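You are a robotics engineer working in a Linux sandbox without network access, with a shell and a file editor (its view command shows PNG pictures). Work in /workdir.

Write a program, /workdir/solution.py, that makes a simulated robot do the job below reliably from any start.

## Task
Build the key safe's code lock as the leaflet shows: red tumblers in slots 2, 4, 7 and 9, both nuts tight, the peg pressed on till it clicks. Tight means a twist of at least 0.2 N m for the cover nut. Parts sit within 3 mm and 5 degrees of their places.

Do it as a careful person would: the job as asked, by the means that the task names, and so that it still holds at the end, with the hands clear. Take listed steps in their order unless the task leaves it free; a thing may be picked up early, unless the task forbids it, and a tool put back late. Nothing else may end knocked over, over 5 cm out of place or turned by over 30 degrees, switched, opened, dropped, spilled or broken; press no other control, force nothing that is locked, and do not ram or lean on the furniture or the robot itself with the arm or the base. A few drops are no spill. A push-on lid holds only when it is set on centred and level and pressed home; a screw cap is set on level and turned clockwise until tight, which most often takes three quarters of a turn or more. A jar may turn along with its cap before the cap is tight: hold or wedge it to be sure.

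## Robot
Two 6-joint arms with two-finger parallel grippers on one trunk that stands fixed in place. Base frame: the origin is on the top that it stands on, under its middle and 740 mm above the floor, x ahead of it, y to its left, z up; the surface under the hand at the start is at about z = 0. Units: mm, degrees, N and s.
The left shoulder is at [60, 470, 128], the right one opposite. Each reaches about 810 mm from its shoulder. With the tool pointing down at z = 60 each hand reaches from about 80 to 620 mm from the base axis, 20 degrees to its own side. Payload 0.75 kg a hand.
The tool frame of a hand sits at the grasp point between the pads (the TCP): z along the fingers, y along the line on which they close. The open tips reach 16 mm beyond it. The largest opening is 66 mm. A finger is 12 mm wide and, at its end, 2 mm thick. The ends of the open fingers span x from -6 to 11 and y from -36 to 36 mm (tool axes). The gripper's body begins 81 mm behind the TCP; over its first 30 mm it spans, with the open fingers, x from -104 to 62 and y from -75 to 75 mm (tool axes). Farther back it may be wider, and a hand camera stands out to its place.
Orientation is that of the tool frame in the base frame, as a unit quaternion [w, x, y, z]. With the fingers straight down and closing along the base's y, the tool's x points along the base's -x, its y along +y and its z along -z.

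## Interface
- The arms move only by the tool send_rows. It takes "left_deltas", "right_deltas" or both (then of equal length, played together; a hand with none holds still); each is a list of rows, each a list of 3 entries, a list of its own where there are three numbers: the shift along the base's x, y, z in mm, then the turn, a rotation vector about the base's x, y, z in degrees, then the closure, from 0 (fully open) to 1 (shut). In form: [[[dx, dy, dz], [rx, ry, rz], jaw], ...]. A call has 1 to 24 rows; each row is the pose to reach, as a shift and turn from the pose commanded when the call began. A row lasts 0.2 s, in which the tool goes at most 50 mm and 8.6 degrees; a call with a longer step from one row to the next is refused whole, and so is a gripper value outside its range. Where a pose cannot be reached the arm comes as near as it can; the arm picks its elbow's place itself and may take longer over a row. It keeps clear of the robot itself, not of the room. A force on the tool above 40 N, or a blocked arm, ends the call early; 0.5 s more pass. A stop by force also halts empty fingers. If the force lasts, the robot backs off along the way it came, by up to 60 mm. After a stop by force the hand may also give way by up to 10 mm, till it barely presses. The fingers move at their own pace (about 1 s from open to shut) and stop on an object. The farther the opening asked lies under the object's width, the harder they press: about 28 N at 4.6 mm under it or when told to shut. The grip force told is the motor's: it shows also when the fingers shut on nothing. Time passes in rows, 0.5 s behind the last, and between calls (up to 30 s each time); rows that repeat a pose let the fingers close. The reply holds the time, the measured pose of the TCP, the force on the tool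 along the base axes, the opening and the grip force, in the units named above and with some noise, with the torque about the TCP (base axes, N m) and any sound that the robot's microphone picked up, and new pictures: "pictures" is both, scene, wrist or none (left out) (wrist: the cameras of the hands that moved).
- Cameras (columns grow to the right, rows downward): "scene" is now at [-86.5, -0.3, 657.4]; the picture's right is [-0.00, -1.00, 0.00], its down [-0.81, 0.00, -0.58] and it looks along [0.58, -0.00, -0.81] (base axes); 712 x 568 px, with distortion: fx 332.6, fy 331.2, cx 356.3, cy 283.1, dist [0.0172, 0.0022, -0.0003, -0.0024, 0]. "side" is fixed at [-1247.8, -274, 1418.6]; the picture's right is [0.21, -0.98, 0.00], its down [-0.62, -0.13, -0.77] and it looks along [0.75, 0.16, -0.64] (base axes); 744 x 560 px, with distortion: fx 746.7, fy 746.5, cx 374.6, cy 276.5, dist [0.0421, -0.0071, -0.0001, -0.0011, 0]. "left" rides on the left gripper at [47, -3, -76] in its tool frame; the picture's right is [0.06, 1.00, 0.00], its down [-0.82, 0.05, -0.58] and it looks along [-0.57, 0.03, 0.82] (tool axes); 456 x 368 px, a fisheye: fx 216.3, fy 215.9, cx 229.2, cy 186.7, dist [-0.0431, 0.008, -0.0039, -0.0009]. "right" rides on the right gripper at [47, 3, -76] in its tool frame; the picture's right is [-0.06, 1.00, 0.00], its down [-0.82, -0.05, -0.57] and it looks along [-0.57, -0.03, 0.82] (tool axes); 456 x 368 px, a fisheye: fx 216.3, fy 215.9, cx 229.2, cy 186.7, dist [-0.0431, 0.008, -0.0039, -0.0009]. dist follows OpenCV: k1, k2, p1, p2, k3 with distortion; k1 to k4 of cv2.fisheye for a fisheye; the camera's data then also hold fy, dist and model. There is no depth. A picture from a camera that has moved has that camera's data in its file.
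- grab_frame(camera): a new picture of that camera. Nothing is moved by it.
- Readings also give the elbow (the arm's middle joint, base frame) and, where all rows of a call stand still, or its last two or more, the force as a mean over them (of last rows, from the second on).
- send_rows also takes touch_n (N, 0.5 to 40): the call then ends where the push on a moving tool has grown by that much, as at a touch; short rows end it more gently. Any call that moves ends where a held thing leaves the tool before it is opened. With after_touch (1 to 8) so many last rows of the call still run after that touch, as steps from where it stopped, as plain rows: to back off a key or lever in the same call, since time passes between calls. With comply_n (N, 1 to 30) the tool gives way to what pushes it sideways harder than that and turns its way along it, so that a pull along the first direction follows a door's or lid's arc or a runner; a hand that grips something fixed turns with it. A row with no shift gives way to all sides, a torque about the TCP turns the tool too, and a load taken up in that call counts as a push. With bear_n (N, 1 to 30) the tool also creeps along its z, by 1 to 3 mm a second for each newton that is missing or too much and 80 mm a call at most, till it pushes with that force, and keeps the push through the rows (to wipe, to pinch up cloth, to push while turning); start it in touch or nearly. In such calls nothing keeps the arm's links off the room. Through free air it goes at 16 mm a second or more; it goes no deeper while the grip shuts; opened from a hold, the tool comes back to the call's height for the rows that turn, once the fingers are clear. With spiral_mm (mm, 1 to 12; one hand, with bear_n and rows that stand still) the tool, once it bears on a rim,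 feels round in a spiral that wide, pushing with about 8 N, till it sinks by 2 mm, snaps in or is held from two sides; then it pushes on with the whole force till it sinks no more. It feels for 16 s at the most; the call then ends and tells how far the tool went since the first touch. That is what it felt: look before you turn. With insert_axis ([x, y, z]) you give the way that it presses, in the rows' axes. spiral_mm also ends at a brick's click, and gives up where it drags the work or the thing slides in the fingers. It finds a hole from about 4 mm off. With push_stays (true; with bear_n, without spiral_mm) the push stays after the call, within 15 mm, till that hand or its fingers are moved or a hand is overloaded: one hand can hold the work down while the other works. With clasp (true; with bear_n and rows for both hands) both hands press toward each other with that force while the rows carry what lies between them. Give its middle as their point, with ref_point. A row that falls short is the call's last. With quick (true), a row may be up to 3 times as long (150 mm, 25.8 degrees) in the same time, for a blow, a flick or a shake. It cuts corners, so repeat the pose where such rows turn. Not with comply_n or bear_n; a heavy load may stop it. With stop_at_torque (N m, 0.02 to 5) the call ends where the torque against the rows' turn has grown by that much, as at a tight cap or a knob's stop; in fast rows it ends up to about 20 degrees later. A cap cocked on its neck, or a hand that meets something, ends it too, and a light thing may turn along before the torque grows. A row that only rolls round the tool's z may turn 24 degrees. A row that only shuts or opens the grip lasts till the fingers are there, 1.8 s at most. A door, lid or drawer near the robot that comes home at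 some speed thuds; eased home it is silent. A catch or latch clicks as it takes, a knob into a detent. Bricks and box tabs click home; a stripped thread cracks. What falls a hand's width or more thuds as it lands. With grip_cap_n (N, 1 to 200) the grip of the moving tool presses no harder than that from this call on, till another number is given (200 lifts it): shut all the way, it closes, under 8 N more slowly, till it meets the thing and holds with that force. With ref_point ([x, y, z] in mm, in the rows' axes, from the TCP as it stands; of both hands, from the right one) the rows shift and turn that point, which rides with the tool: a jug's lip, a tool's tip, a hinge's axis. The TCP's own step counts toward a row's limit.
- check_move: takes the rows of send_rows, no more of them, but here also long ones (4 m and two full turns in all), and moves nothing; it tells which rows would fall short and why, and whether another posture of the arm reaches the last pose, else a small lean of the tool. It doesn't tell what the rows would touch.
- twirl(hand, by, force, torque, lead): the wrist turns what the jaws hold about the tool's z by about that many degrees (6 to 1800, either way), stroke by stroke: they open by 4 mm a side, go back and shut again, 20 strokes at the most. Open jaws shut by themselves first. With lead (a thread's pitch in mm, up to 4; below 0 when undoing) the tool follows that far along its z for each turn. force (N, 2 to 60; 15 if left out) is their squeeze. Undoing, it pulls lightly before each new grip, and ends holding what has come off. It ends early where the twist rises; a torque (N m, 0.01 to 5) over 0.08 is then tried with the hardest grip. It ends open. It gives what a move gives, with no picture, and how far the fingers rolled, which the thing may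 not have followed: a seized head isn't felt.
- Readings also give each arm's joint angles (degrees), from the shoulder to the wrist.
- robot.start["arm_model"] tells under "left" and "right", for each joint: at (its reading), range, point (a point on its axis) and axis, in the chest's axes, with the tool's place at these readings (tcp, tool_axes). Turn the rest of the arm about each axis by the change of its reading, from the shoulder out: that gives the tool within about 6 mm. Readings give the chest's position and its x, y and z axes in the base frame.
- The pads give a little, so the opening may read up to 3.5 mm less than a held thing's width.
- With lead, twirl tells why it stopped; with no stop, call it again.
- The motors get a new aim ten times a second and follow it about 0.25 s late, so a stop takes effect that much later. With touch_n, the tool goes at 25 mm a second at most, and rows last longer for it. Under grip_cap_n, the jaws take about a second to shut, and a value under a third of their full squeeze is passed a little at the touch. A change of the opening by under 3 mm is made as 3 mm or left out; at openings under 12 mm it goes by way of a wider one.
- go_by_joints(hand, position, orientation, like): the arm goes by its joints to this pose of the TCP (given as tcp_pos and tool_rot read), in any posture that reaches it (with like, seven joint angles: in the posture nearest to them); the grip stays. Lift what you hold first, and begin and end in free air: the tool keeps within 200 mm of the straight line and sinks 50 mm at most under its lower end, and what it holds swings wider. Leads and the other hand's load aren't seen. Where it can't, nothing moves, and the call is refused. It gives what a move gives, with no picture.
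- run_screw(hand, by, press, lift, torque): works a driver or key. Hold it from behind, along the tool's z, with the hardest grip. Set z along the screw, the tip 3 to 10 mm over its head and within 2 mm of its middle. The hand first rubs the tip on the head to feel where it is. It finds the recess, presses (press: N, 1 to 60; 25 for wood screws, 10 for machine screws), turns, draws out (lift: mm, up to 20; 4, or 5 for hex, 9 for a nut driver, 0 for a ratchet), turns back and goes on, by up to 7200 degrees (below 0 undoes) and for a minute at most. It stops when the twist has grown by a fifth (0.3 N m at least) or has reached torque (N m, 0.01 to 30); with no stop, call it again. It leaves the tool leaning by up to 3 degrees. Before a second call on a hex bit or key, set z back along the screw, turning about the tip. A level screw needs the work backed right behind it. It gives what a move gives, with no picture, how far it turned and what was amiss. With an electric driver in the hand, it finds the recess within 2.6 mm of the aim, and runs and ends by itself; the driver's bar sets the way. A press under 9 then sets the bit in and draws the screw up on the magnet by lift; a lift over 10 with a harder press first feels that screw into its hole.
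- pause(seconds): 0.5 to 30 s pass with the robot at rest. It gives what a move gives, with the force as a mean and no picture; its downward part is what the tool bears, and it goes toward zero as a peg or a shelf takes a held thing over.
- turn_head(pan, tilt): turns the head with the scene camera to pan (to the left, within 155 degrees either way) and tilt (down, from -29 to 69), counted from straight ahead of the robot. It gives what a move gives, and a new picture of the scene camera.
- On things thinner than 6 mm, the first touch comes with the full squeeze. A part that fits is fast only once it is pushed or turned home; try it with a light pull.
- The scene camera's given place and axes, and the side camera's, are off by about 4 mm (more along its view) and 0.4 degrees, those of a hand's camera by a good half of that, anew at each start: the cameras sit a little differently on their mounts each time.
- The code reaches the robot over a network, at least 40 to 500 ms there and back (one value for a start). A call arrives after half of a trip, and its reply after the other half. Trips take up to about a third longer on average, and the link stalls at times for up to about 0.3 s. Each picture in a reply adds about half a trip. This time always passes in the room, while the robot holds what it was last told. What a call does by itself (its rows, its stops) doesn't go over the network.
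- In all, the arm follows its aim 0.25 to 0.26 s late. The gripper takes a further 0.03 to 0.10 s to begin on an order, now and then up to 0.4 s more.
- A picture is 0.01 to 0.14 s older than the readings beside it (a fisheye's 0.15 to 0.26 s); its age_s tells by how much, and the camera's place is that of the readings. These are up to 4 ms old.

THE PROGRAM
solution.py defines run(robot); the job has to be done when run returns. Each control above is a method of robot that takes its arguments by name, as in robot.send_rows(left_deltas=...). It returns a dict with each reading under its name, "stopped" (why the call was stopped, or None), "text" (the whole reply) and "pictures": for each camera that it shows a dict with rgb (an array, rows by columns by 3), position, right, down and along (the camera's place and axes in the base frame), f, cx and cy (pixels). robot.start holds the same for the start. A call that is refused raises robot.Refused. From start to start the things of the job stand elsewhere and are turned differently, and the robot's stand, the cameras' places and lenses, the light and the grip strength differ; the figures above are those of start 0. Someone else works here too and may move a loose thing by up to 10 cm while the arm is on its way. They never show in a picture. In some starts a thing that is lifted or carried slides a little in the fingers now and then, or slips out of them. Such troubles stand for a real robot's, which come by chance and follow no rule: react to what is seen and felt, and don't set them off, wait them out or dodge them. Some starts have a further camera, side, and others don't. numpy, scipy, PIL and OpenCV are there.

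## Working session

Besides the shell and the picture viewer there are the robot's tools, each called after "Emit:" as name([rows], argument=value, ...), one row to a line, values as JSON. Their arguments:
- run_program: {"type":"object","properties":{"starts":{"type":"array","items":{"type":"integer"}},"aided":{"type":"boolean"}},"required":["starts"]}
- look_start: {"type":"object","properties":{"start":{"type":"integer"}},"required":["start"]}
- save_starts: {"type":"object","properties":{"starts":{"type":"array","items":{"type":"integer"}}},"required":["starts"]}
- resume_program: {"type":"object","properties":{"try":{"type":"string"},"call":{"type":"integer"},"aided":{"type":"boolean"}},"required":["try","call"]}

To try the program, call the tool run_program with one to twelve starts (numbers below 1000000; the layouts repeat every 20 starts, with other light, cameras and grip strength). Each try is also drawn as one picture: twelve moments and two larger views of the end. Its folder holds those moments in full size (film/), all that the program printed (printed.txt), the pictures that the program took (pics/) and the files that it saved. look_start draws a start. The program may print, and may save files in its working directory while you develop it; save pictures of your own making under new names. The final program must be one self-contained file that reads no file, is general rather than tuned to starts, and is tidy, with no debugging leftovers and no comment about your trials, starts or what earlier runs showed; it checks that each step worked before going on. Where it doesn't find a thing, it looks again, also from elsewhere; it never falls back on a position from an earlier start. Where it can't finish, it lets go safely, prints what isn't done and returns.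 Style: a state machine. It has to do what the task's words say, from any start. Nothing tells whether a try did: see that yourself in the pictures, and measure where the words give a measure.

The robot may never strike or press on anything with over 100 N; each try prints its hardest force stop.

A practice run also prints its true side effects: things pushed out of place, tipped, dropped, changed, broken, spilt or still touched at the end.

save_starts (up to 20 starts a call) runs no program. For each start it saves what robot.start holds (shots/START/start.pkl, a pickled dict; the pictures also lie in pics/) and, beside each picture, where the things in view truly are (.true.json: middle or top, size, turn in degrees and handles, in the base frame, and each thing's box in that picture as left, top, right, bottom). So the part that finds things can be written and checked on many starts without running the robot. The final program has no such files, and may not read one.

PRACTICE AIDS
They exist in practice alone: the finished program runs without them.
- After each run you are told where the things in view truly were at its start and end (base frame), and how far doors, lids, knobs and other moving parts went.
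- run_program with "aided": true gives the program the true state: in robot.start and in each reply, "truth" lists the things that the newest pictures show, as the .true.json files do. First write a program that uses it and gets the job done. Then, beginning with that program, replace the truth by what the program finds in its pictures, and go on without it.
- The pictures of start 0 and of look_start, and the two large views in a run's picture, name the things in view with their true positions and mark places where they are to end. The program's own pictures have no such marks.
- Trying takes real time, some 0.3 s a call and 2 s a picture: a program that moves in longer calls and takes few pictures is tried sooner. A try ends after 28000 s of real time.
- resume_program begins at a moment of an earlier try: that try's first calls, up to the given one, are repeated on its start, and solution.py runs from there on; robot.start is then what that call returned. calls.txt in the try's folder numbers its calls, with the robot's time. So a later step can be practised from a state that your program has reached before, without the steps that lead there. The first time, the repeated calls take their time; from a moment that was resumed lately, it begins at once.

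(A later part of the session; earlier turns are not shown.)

```bash
cd /workdir; ls; wc -l src/*; cat build.sh; cat src/10_geometry* src/20_view*
```

```text
build.sh
data
dev
mont.py
old
pics
runs
shots
solution.py
src
start0
tmp
   99 src/10_geometry.py
   80 src/20_view.py
  192 src/30_board.py
  360 src/40_parts.py
  280 src/50_arm.py
  237 src/60_plan.py
  556 src/70_job.py
 1804 total
#!/bin/bash
# usage: build.sh [final | RESUME-tuple]
cd /workdir
python - "$@" <<'PY'
import glob,sys
s='\n\n\n'.join(open(f).read().strip('\n') for f in sorted(glob.glob('src/*.py')))+'\n'
a=sys.argv[1:]
if a[:1]!=['final']:
    s+='\n'+open('dev/rec.py').read()+open('dev/hook.py').read()
    if a: s=s.replace('RESUME=None','RESUME='+a[0])
open('solution.py','w').write(s);compile(s,'s','exec')
PY
"""Builds the key safe's code lock with two arms.

Poses are 4x4 matrices in mm and degrees. Unless named otherwise they are in the board frame:
its origin is on the table under the place of the lock case, its axes are the work board's.
"""
import itertools
import re
from dataclasses import dataclass, replace
from enum import Enum

import cv2
import numpy as np
from scipy.spatial.transform import Rotation

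inv = np.linalg.inv
norm = np.linalg.norm
X, Y, Z = 0, 1, 2


class Setback(Exception):
    """Something did not go as expected; the job looks again and goes on from there."""


# ---------------------------------------------------------------- geometry

def shift(x=0.0, y=0.0, z=0.0):
    x, y, z = np.broadcast_arrays(x, y, z)
    pose = np.tile(np.eye(4), x.shape + (1, 1))
    pose[..., :3, 3] = np.stack([x, y, z], -1)
    return pose


def turn(axis, degrees):
    angle = np.radians(degrees)
    pose = np.tile(np.eye(4), np.shape(angle) + (1, 1))
    i, j = (axis + 1) % 3, (axis + 2) % 3
    pose[..., i, i] = pose[..., j, j] = np.cos(angle)
    pose[..., j, i] = np.sin(angle)
    pose[..., i, j] = -np.sin(angle)
    return pose


def twist(vector):
    """The pose given by a shift and a rotation vector."""
    pose = np.eye(4)
    pose[:3, :3] = cv2.Rodrigues(np.radians(vector[3:6]))[0]
    pose[:3, 3] = vector[:3]
    return pose


def untwist(pose):
    return np.r_[pose[:3, 3], Rotation.from_matrix(pose[:3, :3]).as_rotvec(degrees=True)]


def nudge(pose, vector):
    """The pose shifted along, and turned on the spot about, the axes of its parent frame."""
    moved = twist(vector)
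    moved[:3, :3] = moved[:3, :3] @ pose[:3, :3]
    moved[:3, 3] += pose[:3, 3]
    return moved


def gap(start, end):
    """The vector that nudges one pose onto another."""
    return np.r_[end[:3, 3] - start[:3, 3], untwist(end @ inv(start))[3:]]


def carry(pose, points):
    return np.atleast_2d(points) @ np.swapaxes(pose[..., :3, :3], -1, -2) + pose[..., None, :3, 3]


def unit(vectors):
    return vectors / (norm(vectors, axis=-1, keepdims=True) + 1e-12)


def angle_between(a, b):
    return np.degrees(np.arccos(np.clip(np.sum(unit(a) * unit(b), -1), -1, 1)))


def tilt_of(pose):
    """How far the pose's z axis is off the vertical, be it up or down."""
    return np.degrees(np.arccos(np.abs(pose[..., 2, 2]).clip(0, 1)))


def grid(*axes):
    return np.array(list(itertools.product(*axes)), float)


def solve(residuals, x, prior, scale, steps=3):
    """Robust least squares with a zero-mean prior; gives the solution and its information."""
    for _ in range(steps):
        r = residuals(x)
        jacobian = np.array([residuals(x + step) - r for step in np.eye(len(x)) * 0.01]).T * 100
        weighted = jacobian.T / (1 + (r / scale) ** 2)
        information = weighted @ jacobian
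        x = x - np.linalg.solve(information + prior, weighted @ r + prior @ x)
    return x, information


# ---------------------------------------------------------------- pictures

class View:
    """One picture with its lens and the pose of its camera."""

    def __init__(self, picture):
        self.rgb = cv2.GaussianBlur(np.asarray(picture["rgb"], np.float32), (0, 0), 0.7)
        self.focal = np.array([picture["f"], picture.get("fy", picture["f"])])
        self.centre = np.array([picture["cx"], picture["cy"]])
        self.fisheye = picture.get("model") == "fisheye"
        self.dist = np.array(picture.get("dist", [0] * 5), float)
        axes = np.array([picture["right"], picture["down"], picture["along"]]).T
        self.pose = shift(*picture["position"])
        self.pose[:3, :3] = Rotation.from_matrix(axes).as_matrix()
        self.clear = np.ones(self.rgb.shape[:2], np.uint8)
        if self.fisheye:
            rows, columns = np.indices(self.clear.shape)
            self.clear[np.hypot(columns - self.centre[0], rows - self.centre[1]) > self.focal[0]] = 0

    def project(self, points, pose=None):
        pose = self.pose if pose is None else pose
        p = (points - pose[:3, 3]) @ pose[:3, :3]
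        k = self.dist
        if self.fisheye:
            r = np.hypot(p[..., 0], p[..., 1]) + 1e-9
            angle = np.arctan2(r, p[..., 2])
            a = np.minimum(angle, 1.3) ** 2
            bent = angle * (1 + a * (k[0] + a * (k[1] + a * (k[2] + a * k[3]))))
            return p[..., :2] * (bent / r)[..., None] * self.focal + self.centre
        depth = np.maximum(p[..., 2], 0.25 * norm(p, axis=-1))
        x, y = p[..., 0] / depth, p[..., 1] / depth
        r = x * x + y * y
        gain = 1 + r * (k[0] + r * (k[1] + r * k[4]))
        return np.stack([x * gain + 2 * k[2] * x * y + k[3] * (r + 2 * x * x),
                         y * gain + 2 * k[3] * x * y + k[2] * (r + 2 * y * y)], -1) * self.focal + self.centre

    def rays(self, pixels):
        plane = ((np.reshape(pixels, (-1, 1, 2)) - self.centre) / self.focal).astype(float)
        undistort = cv2.fisheye.undistortPoints if self.fisheye else cv2.undistortPoints
        plane = undistort(plane, np.eye(3), self.dist)[:, 0]
        return unit(np.c_[plane, np.ones(len(plane))]) @ self.pose[:3, :3].T

    def hit(self, pixels, height):
        """Where the pixels' rays meet the level plane at that height."""
        rays, eye = self.rays(pixels), self.pose[:3, 3]
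        return eye + rays * ((height - eye[2]) / np.minimum(rays[:, 2], -1e-3))[:, None]


def sample(image, pixels):
    if not pixels.size:
        return np.zeros(pixels.shape[:-1] + image.shape[2:], image.dtype)
    places = np.reshape(pixels, (-1, pixels.shape[-2], 2)).astype(np.float32)
    return cv2.remap(image, places, None, cv2.INTER_LINEAR).reshape(pixels.shape[:-1] + image.shape[2:])


def disc(size):
    return cv2.getStructuringElement(cv2.MORPH_ELLIPSE, (int(size) | 1,) * 2)


def edge_normals(view, points, tangents, outwards, pose=None):
    """Pixels of edge points, their normals in the picture and the pixels per mm along those."""
    pixels = view.project(points, pose)
    along = view.project(points + 0.1 * tangents, pose) - pixels
    normals = unit(np.c_[along[:, 1], -along[:, 0]])
    gain = 10 * np.sum((view.project(points + 0.1 * outwards, pose) - pixels) * normals, 1)
    return pixels, normals * np.sign(gain)[:, None], np.abs(gain)


def seek_edges(image, pixels, normals, reach):
    """Where the image falls most steeply along each normal, and how steeply (0: nowhere)."""
    steps = np.arange(-reach - 1, reach + 1.01, 0.5)
    profile = sample(image, pixels[:, None] + normals[:, None] * steps[:, None])
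    fall = (profile[:, :-4] - profile[:, 4:]) / 2
    best = fall.argmax(1)
    inner = best.clip(1, fall.shape[1] - 2)
    before, peak, after = (fall[np.arange(len(best)), inner + i] for i in (-1, 0, 1))
    offset = steps[2:-2][inner] + (0.25 * (before - after) / np.minimum(before - 2 * peak + after, -1e-6)).clip(-1, 1)
    return pixels + normals * offset[:, None], np.where(best == inner, peak, 0)
```

```bash
cd /workdir; cat src/60_plan*
```

```text
# ---------------------------------------------------------------- room to move

FINGER_BALLS = np.array([(x, y, 16 - depth, 0) for depth in (0, 3, 7, 12, 18, 25, 33, 42, 52)
                         for x in np.linspace(-0.8 - 0.37 * depth, 9.4 + 0.21 * depth, 3 + depth // 18)
                         for y in (0.06 * depth, 2.5 + 0.44 * depth)]
                        + [(x, y, z, 16) for x in (-9, 18) for y, z in ((20, -55), (20, -72), (45, -80))])
HAND_BALLS = np.vstack([grid((-9, 19), np.linspace(-60, 60, 6), [-97], [20]), grid((-45, -80), [0], [-105], [30]),
                        grid([0], [0], (-135, -170, -200), [40]), (48, 0, -84, 22)])
FOREARM_BALLS = grid(np.linspace(0, 300, 7), [0], [0], [34])
SHOULDER_BALL = np.array([[0, 0, 300, 27.0]])
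LEAFLET_FOOT, LEAFLET_LEAN = 228.0, 28.0
LOOSE_LAYER = block((0, 0), 2000, 2000, 45, -200)


def furniture(base, leaflet_foot=LEAFLET_FOOT):
    """The leaflet behind the board, and the robot's mast, its shoulders and the walls beside them."""
    leaflet = Box(shift(leaflet_foot) @ turn(Y, LEAFLET_LEAN) @ shift(80, 0, 170), np.array([80, 345, 170]))
    fixed = [block((0, 0), 50, 50, 30), block((0, 0), 26, 26, 700)]
    for side in (1, -1):
        fixed += [block((60, 470 * side), 95, 95, 25), block((60, 470 * side), 62, 62, 190),
                  block((0, 785 * side), 2000, 200, 2000)]
    return [leaflet, *moved(base, fixed)]


def clearances(arm, q, opening, boxes, load=None):
    """For each posture, how near the arm and the points of its load come to each box."""
    upper, fore, _, tool = arm.frames(np.atleast_2d(q))
    fingers = [np.c_[finger, FINGER_BALLS[:, 3]] for finger in both_fingers(FINGER_BALLS[:, :3], opening)]
    hand = np.vstack([*fingers, HAND_BALLS] + ([] if load is None else [np.c_[load, np.zeros(len(load))]]))
    links = ((tool, hand), (fore, FOREARM_BALLS), (upper, SHOULDER_BALL))
    centres = np.concatenate([carry(frame, balls[:, :3]) for frame, balls in links], 1)
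    radii = np.concatenate([balls[:, 3] for _, balls in links])
    low = centres[..., 2].min(0) - radii < 130
    result = np.full((len(centres), len(boxes)), 30.0)
    for i, box in enumerate(boxes):
        chosen = low | (box.half[2] > 50)
        if chosen.any():
            away = distances([box], centres[:, chosen].reshape(-1, 3)).reshape(len(centres), -1) - radii[chosen]
            result[:, i] = away.min(1)
    return result


def route(arm, goal, boxes, load=None):
    """Joint targets that lead to the goal and keep clear of the boxes."""
    boxes = boxes + [LOOSE_LAYER]
    opening = max(arm.opening, FULL_OPENING * (1 - arm.jaw))
    wanted = np.minimum(clearances(arm, [arm.q, goal], opening, boxes, load).min(0) - 1.5, 14)

    def raised(q, height):
        return arm.joints(shift(0, 0, height) @ arm.tool(q)).clip(*JOINT_LIMITS)

    def hub(y):
        return np.r_[arm.joints(shift(30, arm.sign * y, 190) @ DOWN)[:5], (arm.q[5] + goal[5]) / 2].clip(*JOINT_LIMITS)

    heights = sorted(itertools.product((0, 40, 90), repeat=2), key=sum)
    ways = [([raised(arm.q, a)] if a else []) + middle + ([raised(goal, b)] if b else []) + [goal]
            for middle in ([], [hub(140)], [hub(280)]) for a, b in heights]
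    spare = []
    for way in ways:
        postures = np.vstack([np.linspace(a, b, int(3 * arm.rows_for(a, b)) + 3) for a, b in zip([arm.q] + way, way)])
        spare.append((clearances(arm, postures, opening, boxes, load) - wanted).min())
        if spare[-1] >= 0:
            return way
    if max(spare) < -8:
        raise Setback("no free way for the arm")
    return ways[np.argmax(spare)]


def best_posture(arm, tools, costs, opening, boxes, margin):
    """The joint angles of the cheapest of these tool poses that is in reach and has room, or None."""
    q = arm.joints(tools)
    costs = costs + strain(q) + np.abs(q - arm.q)[:, 3:].sum(1) / 200
    order = np.argsort(costs)[:np.isfinite(costs).sum()]
    for first in range(0, len(order), 40):
        batch = order[first:first + 40]
        free = clearances(arm, q[batch], opening, boxes).min(1) > margin
        if free.any():
            return q[batch[free.argmax()]]
    return None


def leaning_tools(tilts):
    """Tool turns that point down, or off that by the given angles toward all sides, with any roll."""
    side, tilt, roll = np.array([row for row in grid(range(0, 360, 30), tilts, range(0, 360, 30))
                                 if row[1] or not row[0]]).T
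    return turn(Z, side) @ turn(Y, tilt) @ turn(Z, roll) @ DOWN


def viewpoint(arm, point, distance, boxes, earlier):
    """A posture from which the hand camera sees the point, and from another side than in the earlier views."""
    tools = shift(*point) @ leaning_tools((0, 15, 30, 45)) @ shift(6, 0, -distance)
    eyes = (tools @ arm.mount)[:, :3, 3]
    others = [box for box, away in zip(boxes, distances(boxes, point)[:, 0]) if away > 3]
    costs = (angle_between(eyes - point, [0, 0, 1]) / 15 - 2) ** 2 / 2
    costs += 3 * hidden(eyes, point[None], others, 2)
    for view in earlier:
        costs += (np.maximum(42 - angle_between(eyes - point, view.pose[:3, 3] - point), 0) / 10) ** 2
    return best_posture(arm, tools, costs, FULL_OPENING, boxes, 14)


# ---------------------------------------------------------------- how to take a part and where to put it

PAD_POINTS = grid(np.linspace(-0.5, 9, 5), [0], (9, 11, 13, 15))
BACK_OFF = 32.0
SPOTS = grid((-85, 95, 125, 155), range(-300, 301, 40), [MAT_TOP + 15])


@dataclass(eq=False)
class Transfer:
    """One pick and place. The part goes from origin to goal; grasp is the tool's pose in the part's frame."""
    arm: Arm
    part: Part
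    origin: np.ndarray
    grasp: np.ndarray
    width: float
    opening: float
    cost: float
    goal: np.ndarray = None
    to_seat: bool = False


def backed_off(tools, distance=BACK_OFF):
    """Tool poses moved up, within the plane of the pads."""
    across = tools[..., :3, 1]
    up = unit((0, 0, 1) - across * across[..., 2:])
    return shift(*np.moveaxis(up * distance, -1, 0)) @ tools


def room_along(arm, tools, opening, boxes):
    """The room at the tool poses and above them. The ground may come nearer than other things."""
    q = arm.joints(np.concatenate([backed_off(tools, height) for height in (0, 14, BACK_OFF)]))
    room = clearances(arm, q, opening, boxes)
    room[:, [box in BOARD_BOXES[:2] for box in boxes]] += 1.5
    return room.min(1).reshape(3, -1).min(0)


def strain_along(arm, tools):
    low, high = arm.joints(tools), arm.joints(backed_off(tools, BACK_OFF + 8))
    return np.where(np.abs(high - low).max(-1) < 45, np.maximum(strain(low), strain(high)), np.inf)


def picks(arm, part, boxes, margin):
    """The ways in which the arm can take the part where it lies."""
    found = []
    for pinch in part.kind.pinches:
        slope = abs((part.pose @ pinch.frame)[2, 1])
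        if slope > (0.3 if part.kind.round else 0.72):
            continue
        x, z, pitch = np.array([(*spot, pitch) for spot in pinch.spots for pitch in range(0, 360, 10)]).T
        on_face = shift(x, 0, z) @ turn(Y, pitch)
        on_face = np.vstack([on_face, on_face @ turn(Z, 180)]) @ shift(*-PAD)
        touching = (np.abs(carry(on_face, PAD_POINTS)[..., ::2]) < pinch.face).all(-1).mean(-1)
        grasps = pinch.frame @ on_face
        tools = part.pose @ grasps
        costs = strain_along(arm, tools) + (tilt_of(tools) / 60) ** 2 + pinch.cost + 5 * slope ** 2
        costs += 4 * (1 - touching) ** 2 + np.tile(np.abs(x) + np.abs(z), 2) / 20
        chosen = np.flatnonzero(np.isfinite(costs) & (tools[:, 2, 2] < -0.45) & (touching > 0.4))
        for slack, extra in ((14, 0), (7, 1)):
            if len(chosen):
                room = room_along(arm, tools[chosen], pinch.width + slack, boxes)
                tight = 0.4 * np.maximum(5 - room, 0) + extra
                found += [Transfer(arm, part, part.pose, grasps[i], pinch.width, pinch.width + slack, costs[i] + cost)
                          for i, cost in zip(chosen[room > margin], tight[room > margin])]
                chosen = chosen[room < 3]
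    return sorted(found, key=lambda pick: pick.cost)


def complete(options, goals, goal_costs, boxes, tilt_weight):
    """The cheapest of one arm's picks, with the one of the goals that it can be brought to; or None."""
    if not options or not len(goals):
        return None
    grasps = np.array([pick.grasp for pick in options])
    goal_of, pick_of = np.nonzero((goals[:, 2, :3] @ grasps[:, :3, 2].T < -0.3)
                                  & (np.abs(goals[:, 2, :3] @ grasps[:, :3, 1].T) < 0.1))
    tools = goals[goal_of] @ grasps[pick_of]
    costs = np.array([pick.cost for pick in options])[pick_of] + goal_costs[goal_of]
    costs += tilt_weight * (tilt_of(tools) / 45) ** 2 + strain_along(options[0].arm, tools)
    order = np.argsort(costs)[:np.isfinite(costs).sum()]
    misses = np.zeros(len(options))
    for i in order:
        pick = options[pick_of[i]]
        if misses[pick_of[i]] < 6 and misses.sum() < 600:
            if room_along(pick.arm, tools[i][None], pick.width + 8, boxes)[0] > 2.5:
                return replace(pick, goal=goals[goal_of[i]], cost=costs[i])
            misses[pick_of[i]] += 1
    return None


def spots_for(part, rests, boxes):
    """Poses in which the part can be set down on a free piece of the mat, and what each costs.

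    A lying part is easiest to stand up when its top points toward the robot.
    """
    room = distances([box for box in boxes if box not in BOARD_BOXES[:2]], SPOTS).min(0)
    goals, costs = [], []
    for rest in rests:
        spare = room - norm(carry(rest, part.kind.corners)[:, :2], axis=1).max()
        cost = (np.maximum(45 - spare, 0) / 20) ** 2 + np.abs(np.abs(SPOTS[:, 1]) - 60) / 200
        cost[(spare < 14) | (norm(SPOTS - part.centre, axis=1) < 30)] = np.inf
        turns = [turn(Z, yaw) @ rest @ symmetry for yaw in range(0, 360, 30) for symmetry in part.kind.symmetries]
        turns = np.unique(np.round(turns, 9) + 0.0, axis=0)
        for i in np.argsort(cost)[:min(8, np.isfinite(cost).sum())]:
            goals += list(rested(part.kind, rest, SPOTS[i], MAT_TOP) @ inv(rest) @ turns)
            costs += list(cost[i] + 2 * turns[:, 0, 2])
    return np.array(goals), np.array(costs)


def plan_transfer(arms, part, seat, boxes, margin):
    """Takes the part to its seat if that can be done; else to a free spot, as near to upright as can be."""
    options = [picks(arm, part, boxes, margin) for arm in arms]

    def cheapest(goals, costs, tilt_weight):
        plans = [complete(ways, goals, costs, boxes, tilt_weight) for ways in options]
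        return min(filter(None, plans), key=lambda plan: plan.cost, default=None)

    if not any(options):
        return None
    if seat is not None:
        plan = cheapest(seat @ part.kind.symmetries, np.zeros(len(part.kind.symmetries)), 1.5)
        if plan:
            return replace(plan, to_seat=True)
    for rests in part.kind.rests:
        plan = cheapest(*spots_for(part, rests, boxes), 0.7)
        if plan:
            return plan
    return None


def plan_set_down(transfer, boxes):
    """A spot for the part in the fingers: resting on a face if that can be done, else as it hangs, or where it was."""
    part, transfer = transfer.part, replace(transfer, to_seat=False)
    hanging = shift(*-part.centre) @ part.pose
    for rests in [] if part.kind is COVER else [*part.kind.rests, [hanging]]:
        plan = complete([transfer], *spots_for(part, rests, boxes), boxes, 0.7)
        if plan:
            return plan
    return replace(transfer, goal=transfer.origin)
```

```bash
cd /workdir; cat src/70_job*
```

```text
# ---------------------------------------------------------------- the job

@dataclass(eq=False)
class Step:
    """One part to build in. seat is where it comes to rest by its weight, in the case's frame.

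    It meets the rim at entry above that, is let go at release, and is then screwed or pressed on by home.
    """
    name: str
    kind: Kind
    seat: np.ndarray
    entry: float = 13.0
    release: float = 3.0
    home: float = 0.0
    part: Part = None
    done: bool = False
    attempts: int = 0


def leaflet_steps():
    digits = sorted(SLOTS, key=lambda digit: digit not in CODE)
    return [Step("slide", SLIDE, shift(*CHANNEL, 36) @ turn(Z, 90)),
            Step("spring", SPRING, shift(*POCKET, 37), release=7),
            *(Step(f"tumbler {digit}", RED if digit in CODE else BLUE, shift(*SLOTS[digit], 38)) for digit in digits),
            Step("cover", COVER, shift(0, 0, 67), 18, 0.5),
            Step("left nut", NUT, shift(*STUDS[0], 70), 8.5, 0, 6),
            Step("right nut", NUT, shift(*STUDS[1], 70), 8.5, 0, 6),
            Step("peg", PEG, shift(0, 0, 88), 5, 0, 2)]


State = Enum("State", "WAKE CALIBRATE SURVEY CHOOSE SEARCH INSPECT PLAN PICK SEAT SET_DOWN CHECK SCREW TIGHTEN "
                      "PRESS RECOVER FINISH END")

ATTEMPT_LIMITS = {State.CHOOSE: 60, State.PLAN: 60, State.RECOVER: 66}
HEAD_TURNS = ((0, 55), (25, 50), (-25, 50), (0, 35), (0, 68))
SEARCH_POINTS = grid((-150, -20, 110, 210), np.linspace(-390, 390, 7), [15])
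STILL = np.diag([2, 2, 0.4, 0.7, 0.7, 4])
IN_SEAT = np.diag([0.5, 0.5, 3, 1.5, 1.5, 2])
GRIPPED, SLID = np.diag([0.8, 0.3, 0.5, 0.7, 2.5, 1]), np.diag([3, 0.3, 3, 0.7, 15, 1])
NUT_OPENING, STROKE = 36.0, 150.0
RUN_DOWN_TORQUE, LEAST_TORQUE, TIGHT_TORQUE = 0.1, 0.26, 0.32
PRESS_FORCES, PRESS_LIMIT = range(6, 35, 3), 35.0


def ways_to_slide(tool, part):
    """Unit nudges of a held part: along the tool's axes, and about them at the pads."""
    axes = tool[:3, :3].T
    swing = np.radians(np.cross(axes, part.centre - carry(tool, PAD)))
    return np.block([[axes, np.zeros((3, 3))], [swing, axes]])


class Job:
    """The state machine. Each state is the method of its name, which returns the next state."""

    def __init__(self, robot):
        self.robot, self.bench, self.steps = robot, Bench(), leaflet_steps()
        self.arms, self.base, self.head = [], None, None
        self.part, self.transfer, self.held, self.held_anchor = None, None, None, None
        self.blanks, self.tried, self.unsearched = [], [], []
        self.leaflet_foot = LEAFLET_FOOT

    def run(self):
        state = State.WAKE
        while state is not State.END:
            try:
                state = getattr(self, state.name.lower())()
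            except (Setback, self.robot.Refused) as trouble:
                print(f"{state.name.lower()}: {trouble}")
                state = State.RECOVER if self.arms and self.step else State.FINISH
            if state in ATTEMPT_LIMITS:
                self.step.attempts += 1
                state = state if self.step.attempts < ATTEMPT_LIMITS[state] else State.FINISH

    @property
    def step(self):
        return next((step for step in self.steps if not step.done), None)

    # ------------------------------------------------------------ moving and looking

    def obstacles(self, *but):
        return self.bench.boxes(*but) + furniture(self.base, self.leaflet_foot)

    def loose_parts(self):
        return [part for part in self.bench.parts if not part.seated]

    def seat_pose(self, height=0.0):
        return shift(0, 0, height) @ self.bench.case @ self.step.seat

    def on_table(self, points):
        """Which places are in front of the leaflet and clear of the robot's mast and shoulders."""
        x, y, _ = carry(inv(self.base), points).T
        return ((points[:, 0] < 237) & (np.abs(points[:, 1]) < 480) & (x > 30)
                & (np.hypot(x, y) > 55) & (np.hypot(x - 60, np.abs(y) - 470) > 115))

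    def on_case(self, part):
        return (np.abs(carry(inv(self.bench.case), part.centre)[0, :2]) < CASE_BOXES[0].half[:2]).all()

    def arms_by_distance(self, point):
        return sorted(self.arms, key=lambda arm: norm(carry(self.base, arm.shoulder) - point))

    def park(self, arm):
        if np.abs(arm.q - arm.parking).max() > 4:
            arm.set_opening(FULL_OPENING)
            arm.move(route(arm, arm.parking, self.obstacles()))

    def travel(self, arm, q):
        """Takes the empty hand to that posture, with the other one out of the way, and looks."""
        self.park(self.arms[arm is self.arms[0]])
        arm.move(route(arm, q, self.obstacles()), picture=True)
        return arm.look(self.bench)

    def retreat(self, arm, picture=False):
        height = max(BACK_OFF, 75 - carry(arm.tool(), TIP)[0, 2])
        arm.move(arm.line(backed_off(arm.tool(), height)), picture)

    def views_of(self, point, distance, earlier=()):
        """Two close views of the point from different sides; none where no hand gets there."""
        for arm, further in itertools.product(self.arms_by_distance(point), (0, 40)):
            views = []
            while len(views) < 2:
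                q = viewpoint(arm, point, distance + further, self.obstacles(), [*earlier, *views])
                if q is None:
                    break
                arm.set_opening(FULL_OPENING)
                views.append(self.travel(arm, q))
            if views:
                return views
        return []

    def missing_kinds(self):
        return [kind for kind in KINDS if any(step.kind is kind and not step.part for step in self.steps)]

    def find_anew(self, views, point, radius):
        """Replaces what is known of the loose parts around the point by what the views show."""
        def within(points):
            shown = np.any([sample(view.clear, view.project(points)) for view in views], 0)
            return shown & (norm((points - point)[:, :2], axis=1) < radius) & self.on_table(points)

        kinds = [kind for kind in self.missing_kinds() if kind is not COVER or self.step.kind is COVER]
        kept = [part for part in self.bench.parts
                if part.seated or part.kind not in kinds or not within(part.centre[None])[0]]
        self.bench.parts = list(kept)
        if self.step.kind is SPRING:
            pose, score = find_coils(self.bench, views, point, radius)
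            if score > COILS_SEEN and self.on_table(pose[None, :3, 3]):
                self.bench.parts.append(Part(SPRING, pose, 1.0, exact=True))
                kinds.remove(SPRING)
        find_parts(self.bench, views, within, kinds)
        return self.bench.parts[len(kept):]

    # ------------------------------------------------------------ finding the next part

    def wake(self):
        """Finds the board and the hands' true poses."""
        view = View(self.robot.start["pictures"]["scene"])
        self.base = self.bench.find_base(view)
        for pan, tilt in HEAD_TURNS:
            if self.base is None:
                view = View(self.robot.turn_head(pan=pan, tilt=tilt)["pictures"]["scene"])
                self.base = self.bench.find_base(view)
        if self.base is None:
            print("the work board is not in sight")
            return State.FINISH
        self.head = view.pose
        self.arms = [Arm(self.robot, side, self.base) for side in ("left", "right")]
        for arm in self.arms:
            arm.look(self.bench)
        return State.CALIBRATE

    def calibrate(self):
        """Each hand looks at the lock case from two sides, which fixes the case and the errors of its arm."""
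        self.bench.doubt_case(1)
        for arm in self.arms:
            self.views_of(carry(self.bench.case, (0, 40 * arm.sign, CASE_TOP))[0], 110)
        return State.SURVEY

    def survey(self):
        """With the arms aside, the head camera shows roughly where the loose parts are."""
        if not self.step:
            return State.FINISH
        for arm in self.arms:
            self.park(arm)
        view = View(self.robot.grab_frame(camera="scene")["pictures"]["scene"])
        view.pose = self.head
        self.bench.parts = [part for part in self.bench.parts if part.exact]
        find_parts(self.bench, [add_cues(view)], self.on_table, self.missing_kinds())
        kept = []
        for part in sorted(self.bench.parts, key=lambda part: (not part.exact, -part.score)):
            blank = any(other.kind.colour == part.kind.colour and norm(other.centre - part.centre) < 20
                        for other in self.blanks)
            surplus = part.kind in (SPRING, COVER) and any(other.kind is part.kind for other in kept)
            if part.exact or not (blank or surplus):
                kept.append(part)
        self.bench.parts = kept
        return State.CHOOSE

    def choose(self):
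        """Takes up the leaflet's next step. A stray part on the lock case comes first."""
        step = self.step
        if step.part:
            return State.CHECK

        def effort(part):
            tries = sum(norm(point - part.centre) < 15 for point in self.tried)
            return (2 * tries + 3 * (part.kind is not step.kind) + (tilt_of(part.pose) > 20) - 20 * self.on_case(part)
                    + norm(part.centre - self.seat_pose()[:3, 3]) / 200)

        candidates = [part for part in self.loose_parts() if part.kind is step.kind or self.on_case(part)
                      or part.kind.colour == step.kind.colour and not part.exact]
        if not candidates:
            return State.SEARCH
        self.part = min(candidates, key=effort)
        self.tried.append(self.part.centre)
        return State.INSPECT

    def search(self):
        """Goes over the table with the hand cameras, outward from where the last part was seen."""
        last = self.part.centre if self.part else np.zeros(3)
        if not self.unsearched:
            self.blanks, self.unsearched = [], list(SEARCH_POINTS[self.on_table(SEARCH_POINTS)])
        self.unsearched.sort(key=lambda point: -norm(point - last))
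        while self.unsearched:
            point = self.unsearched.pop()
            views = self.views_of(point, 110)
            if views and any(part.kind is self.step.kind for part in self.find_anew(views, point, 100)):
                return State.CHOOSE
        self.step.attempts += ATTEMPT_LIMITS[State.CHOOSE] // 3
        return State.SURVEY

    def inspect(self):
        """Measures the chosen part and its neighbours from close by."""
        rough, earlier = self.part, []
        size = max(rough.kind.half.max(), 25)
        for _ in range(2):
            views = self.views_of(rough.centre, 50 + 0.6 * size, earlier)
            earlier += views
            found = self.find_anew(views, rough.centre, 55 + 0.8 * size) if views else []
            found = [part for part in found if part.kind.colour == rough.kind.colour]
            self.part = min(found, key=lambda part: norm(part.centre - rough.centre) - 30 * part.score, default=rough)
            if not found or self.part.exact:
                break
        if not (found and self.part.exact and norm(self.part.centre - rough.centre) < 1.5 * size):
            self.blanks.append(rough)
            rough.exact = False
            return State.SURVEY
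        return State.PLAN if self.part.kind is self.step.kind or self.on_case(self.part) else State.CHOOSE

    def plan(self):
        """Finds a grasp for the part, or for a neighbour that is in the way."""
        part = self.part
        touch = carry(part.pose, part.kind.corners) @ (1, 0, -np.tan(np.radians(LEAFLET_LEAN)))
        self.leaflet_foot = max(self.leaflet_foot, touch.max())
        near = [other for other in self.loose_parts() if other.exact and 0 < norm(other.centre - part.centre) < 60]
        for margin, other in itertools.product((2.5, 1, -0.5), [part, *near]):
            seat = self.seat_pose(self.step.release) if other.kind is self.step.kind else None
            self.transfer = plan_transfer(self.arms, other, seat, self.obstacles(other), margin)
            if self.transfer:
                self.part = other
                return State.PICK
        raise Setback(f"no room to take the {part.kind.name}")

    # ------------------------------------------------------------ carrying it

    def follow_part(self, view):
        part = self.part
        if part.kind is SPRING and tilt_of(part.pose) > 45:
            pose, score = find_coils(self.bench, [view], part.centre, 8)
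            pose = pose if pose[:3, 2] @ part.pose[:3, 2] > 0 else pose @ INVERTED
        else:
            pose, score = refine([view], part.kind, part.pose, self.bench.boxes(part), STILL, (7, 4, 2, 2))
        if score < 0.3:
            raise Setback(f"the {part.kind.name} is not where it was")
        if part.kind.round:
            pose = pose @ turn(Z, -untwist(inv(part.pose) @ pose)[5])
        part.pose = pose

    def is_holding(self):
        return -4 < self.transfer.arm.opening - self.transfer.width < 2

    def watch_load(self):
        """Looks at the part in the fingers, where it may have slid or turned."""
        arm, part = self.transfer.arm, self.part
        part.pose = arm.tool() @ self.held
        if not self.is_holding():
            raise Setback(f"the {part.kind.name} has slipped")
        view, tool, boxes = arm.look(self.bench), arm.tool(), self.bench.boxes(part)
        part.pose = tool @ self.held
        if part.kind is SPRING:  # too like the steel case to be told from it
            return
        ways = ways_to_slide(tool, part)
        part.pose, score = refine([view], part.kind, tool @ self.held_anchor, boxes, GRIPPED @ ways)
        slid, slid_score = refine([view], part.kind, part.pose, boxes, SLID @ ways, (14, 9, 5, 3, 2, 2))
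        if slid_score > max(score + 0.15, 0.5):
            part.pose, self.held_anchor = slid, inv(tool) @ slid
        self.held = inv(tool) @ part.pose

    def bring(self, pose):
        """Carries the part through free air to that pose."""
        arm = self.transfer.arm
        q = arm.joints(pose @ inv(self.held))
        if not np.isfinite(strain(0.97 * q)):
            raise Setback("the place is out of reach")
        arm.move(route(arm, q, self.obstacles(self.part), carry(self.held, self.part.kind.corners)), picture=True)
        self.watch_load()

    def ease(self, pose):
        arm = self.transfer.arm
        arm.move(arm.line(pose @ inv(self.held)), picture=True)
        self.watch_load()

    def lower(self, pose, first, last, firmness):
        """Lowers the part toward the last height above the pose, till it lags by more than firmness.

        Gives the height that it has come to.
        """
        arm = self.transfer.arm
        for aim in np.arange(first, last - firmness - 3, -3):
            arm.drive(arm.joints(shift(0, 0, aim) @ pose @ inv(self.held)))
            height = (arm.tool() @ self.held)[2, 3] - pose[2, 3]
            if height < last + 1.5 or height > aim + firmness:
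                break
        return height

    def let_go(self):
        self.transfer.arm.grip(self.transfer.width + 8)
        self.part.pose, self.held = self.transfer.arm.tool() @ self.held, None
        self.retreat(self.transfer.arm)

    def close_in(self, arm, part, grasp, follow):
        """Lowers the open fingers round the part, anew till they stand right. follow() finds it in each view."""
        misses = [np.zeros(3)]
        for attempt in range(6):
            aim = shift(*-np.mean(misses, 0)) @ part.pose @ grasp
            if attempt:
                arm.move(arm.line(backed_off(aim, 7)))
            arm.move(arm.line(aim, 8), picture=True)
            misses.append(gap(aim, arm.tool())[:3].clip(-3, 3))
            follow(arm.look(self.bench))
            if norm(gap(inv(grasp), inv(arm.tool()) @ part.pose)[:3]) < 1.8 + 0.4 * attempt:
                return
        raise Setback(f"the fingers do not get round the {part.kind.name}")

    def pick(self):
        """Grips the part, looking at it on the way down, and lifts it."""
        transfer, arm, part = self.transfer, self.transfer.arm, self.part
        part.exact, planned = False, inv(transfer.grasp)
        arm.set_opening(transfer.opening)
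        self.follow_part(self.travel(arm, arm.joints(backed_off(part.pose @ transfer.grasp))))
        self.close_in(arm, part, transfer.grasp, self.follow_part)
        arm.grip(0)
        self.held = self.held_anchor = nudge(planned, gap(planned, inv(arm.tool()) @ part.pose) * (1, 0, 1, 0, 1, 0))
        if not self.is_holding():
            self.let_go()
            self.blanks.append(part)
            raise Setback(f"the grip missed the {part.kind.name}")
        arm.move(arm.line(backed_off(arm.tool())), picture=True)
        self.watch_load()
        return State.SEAT if transfer.to_seat else State.SET_DOWN

    def seat(self):
        """Feels the part into its seat with light pecks, round the place where the camera sees the seat."""
        step, arm = self.step, self.transfer.arm
        facing = min(step.kind.symmetries, key=lambda pose: norm(gap(self.seat_pose() @ pose, self.transfer.goal)))
        self.bring(self.seat_pose(step.entry + 22) @ facing)
        self.ease(self.seat_pose(step.entry + 9) @ facing)
        arm.clicked, misses = False, [np.zeros(2)]
        for peck in range(6 if step.kind is SPRING else 12):
            spiral = 0.45 * np.sqrt(peck) * turn(Z, 137.5 * peck)[:2, 0]
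            aim = shift(*spiral - np.mean(misses, 0)) @ self.seat_pose() @ facing
            self.ease(shift(0, 0, step.entry + 3.5) @ aim)
            height = self.lower(aim, step.entry - 3, step.entry - 4.5, 4.5 if step.kind in (RED, BLUE) else 2.2)
            misses.append(gap(aim, arm.tool() @ self.held)[:2])
            if height > step.entry - 2.5:
                continue
            if height > step.release + 1.5:
                self.lower(aim, height - 3.5, step.release, 5)
            self.watch_load()
            miss = gap(self.seat_pose(step.release) @ facing, self.part.pose)
            if norm(miss[:2]) < 2.5 and miss[2] < 3.5 and tilt_of(self.part.pose) < 200 / step.kind.half.max():
                self.let_go()
                step.part = self.part
                return State.CHECK
        self.ease(self.seat_pose(step.entry + 22) @ facing)
        raise Setback(f"the {step.name} does not go in")

    def set_down(self):
        """Stands the part on a free piece of the mat, to take it anew."""
        goal = self.transfer.goal
        self.bring(shift(0, 0, 25) @ goal)
        self.ease(shift(0, 0, 5) @ goal)
        self.lower(goal, 1.5, -2, 1.5)
        self.let_go()
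        return State.INSPECT

    def check(self):
        """Looks whether the part sits in its seat."""
        step, part = self.step, self.step.part
        sunk = step.seat[2, 3] - part.centre[2] if part.seated else 0
        part.pose, part.seated, part.exact, self.part = self.seat_pose(-sunk), True, True, part
        views = self.views_of(part.centre, 55 + 0.6 * part.kind.half.max())
        pose, score = refine(views, part.kind, part.pose, self.bench.boxes(part), IN_SEAT, (7, 4, 2, 2))
        miss = gap(self.seat_pose(), pose)
        if score < 0.35 or norm(miss[:2]) > 2.5 + sunk or not -step.home - 5 < miss[2] < 2.5 or tilt_of(pose) > 5:
            print(f"the {step.name} does not sit right")
            part.seated, part.exact, step.part = False, False, None
            self.bench.doubt_case(3)
            return State.INSPECT
        part.pose = self.seat_pose(np.clip(miss[2], -step.home, 0))
        self.tried, self.unsearched = [], []
        step.done = not step.home
        return {NUT: State.SCREW, PEG: State.PRESS}.get(step.kind, State.SURVEY)

    # ------------------------------------------------------------ making it fast

    def round_nut(self, arm, roll, height=0.0, offset=0.0):
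        """The posture with the upright fingers beside the nut, which lies that far off the wrist's axis."""
        centre = np.r_[self.seat_pose()[:2, 3], self.step.part.centre[2] + height]
        q = np.r_[arm.joints(shift(*centre) @ DOWN @ shift(0, 0, -PAD[2]))[:5], roll]
        return arm.joints(arm.tool(q) @ shift(-offset))

    def follow_nut(self, view):
        """How far the nut has still to go down."""
        step, nut = self.step, self.step.part
        guess = self.seat_pose(nut.centre[2] - step.seat[2, 3])
        pose, score = refine([view], NUT, guess, self.bench.boxes(nut), np.diag([0.2, 0.2, 2, 1, 1, 1]), (5, 3, 2, 2))
        if score < 0.3:
            raise Setback("the nut is not on its stud")
        sunk = np.clip(step.seat[2, 3] - pose[2, 3], 0, step.home)
        nut.pose = self.seat_pose(-sunk)
        return step.home - sunk

    def grip_nut(self, arm):
        arm.grip(0)
        if not -4 < arm.opening - NUT.pinches[0].width < 2:
            raise Setback("the grip missed the nut")

    def screw(self):
        """Runs the nut down in strokes of the wrist till it bears on the cover."""
        arm = self.arms_by_distance(self.step.part.centre)[0]
        arm.set_opening(NUT_OPENING)
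        self.travel(arm, self.round_nut(arm, -STROKE, 25))
        for _ in range(14):
            arm.move(self.round_nut(arm, -STROKE), picture=True)
            left = self.follow_nut(arm.look(self.bench))
            self.grip_nut(arm)
            arm.push(2)
            free = arm.roll(STROKE, 22 if left > 2 else 8, stop_at_torque=RUN_DOWN_TORQUE)
            arm.grip(NUT_OPENING)
            self.bench.doubt_case(0.1 if free else 1)
            if not free and left < 2:
                self.retreat(arm)
                return State.TIGHTEN
            arm.roll(-STROKE)
        raise Setback("the nut does not run down")

    def twist_nut(self, arm, grasp):
        """One short twist with the nut in the middle of the pads. Gives the torque that the nut has borne."""
        self.close_in(arm, self.step.part, grasp, self.follow_nut)
        angles = arm.q[5] + np.arange(4, 41, 4)
        friction = np.mean([arm.twist_to(angle) for angle in angles[:4]])
        self.grip_nut(arm)
        torque, last = 0, 0
        for angle in angles[4:]:
            now = arm.twist_to(angle) - friction
            torque, last = max(torque, (last + now) / 2), now
            if torque > TIGHT_TORQUE:
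                break
        arm.grip(NUT_OPENING)
        self.bench.doubt_case(1)
        self.retreat(arm)
        return torque

    def tighten(self):
        """Twists the nut on, grip by grip, till the torque is well over what counts as tight."""
        nut, torque = self.step.part, 0
        arm = self.arms_by_distance(nut.centre)[0]
        for roll in (-60, -100, -20, 20):
            self.travel(arm, self.round_nut(arm, roll, 25, PAD[0]))
            grasp = inv(nut.pose) @ arm.tool(self.round_nut(arm, roll, 1, PAD[0]))
            torque = max(torque, self.twist_nut(arm, grasp))
            if torque > TIGHT_TORQUE:
                break
        if torque < LEAST_TORQUE:
            raise Setback("the nut is not tight yet")
        self.step.done = True
        return State.SURVEY

    def touch_peg(self, arm):
        """Brings the shut fingertips down on the peg."""
        arm.set_opening(0)
        above = self.seat_pose(PEG.half[2] + 14) @ leaning_tools([0]) @ shift(*-TIP)
        q = best_posture(arm, above, 0, 0, self.obstacles(self.step.part), 5)
        if q is None:
            raise Setback("no room to press")
        in_case = inv(self.bench.case) @ shift(0, 0, -14) @ arm.tool(q)
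        self.travel(arm, q)
        arm.move(arm.line(shift(0, 0, 4) @ self.bench.case @ in_case, 5), picture=True)
        arm.look(self.bench)
        arm.move(arm.line(shift(0, 0, -1.5) @ self.bench.case @ in_case, 5))

    def press(self):
        """Presses the peg home with the shut fingertips, harder and harder till it clicks."""
        arm = self.transfer.arm
        self.touch_peg(arm)
        for newtons in PRESS_FORCES:
            arm.push(newtons)
            if arm.clicked or norm(arm.reply[arm.side + "_contact_force"]) > PRESS_LIMIT:
                break
        self.retreat(arm)
        if not arm.clicked:
            raise Setback("the peg has not clicked")
        self.step.done = True
        return State.SURVEY

    # ------------------------------------------------------------ setbacks and the end

    def recover(self):
        """Frees the hands. A part that is still in the fingers is set down on the mat."""
        self.bench.doubt_case(3)
        if self.held is not None:
            arm, part = self.transfer.arm, self.part
            arm.grip(0)
            part.pose = arm.tool() @ self.held
            if arm.opening < 4:
                self.held = None
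            else:
                self.retreat(arm)
                self.transfer = plan_set_down(replace(self.transfer, grasp=inv(self.held), width=arm.opening + 1),
                                              self.obstacles(part))
                return State.SET_DOWN
        self.free_hands()
        return State.SURVEY

    def free_hands(self):
        for arm in self.arms:
            if carry(arm.tool(), TIP)[0, 2] < 110:
                if arm.jaw == 1 and arm.opening > 4:
                    arm.grip(arm.opening + 9)
                self.retreat(arm)
            self.park(arm)

    def finish(self):
        """Takes the hands clear and tells what is not done."""
        try:
            self.free_hands()
        except (Setback, self.robot.Refused) as trouble:
            print(f"the hands are not parked: {trouble}")
        undone = [step.name for step in self.steps if not step.done]
        print("not done: " + ", ".join(undone) if undone else "the lock is built")
        return State.END


def run(robot):
    Job(robot).run()
```

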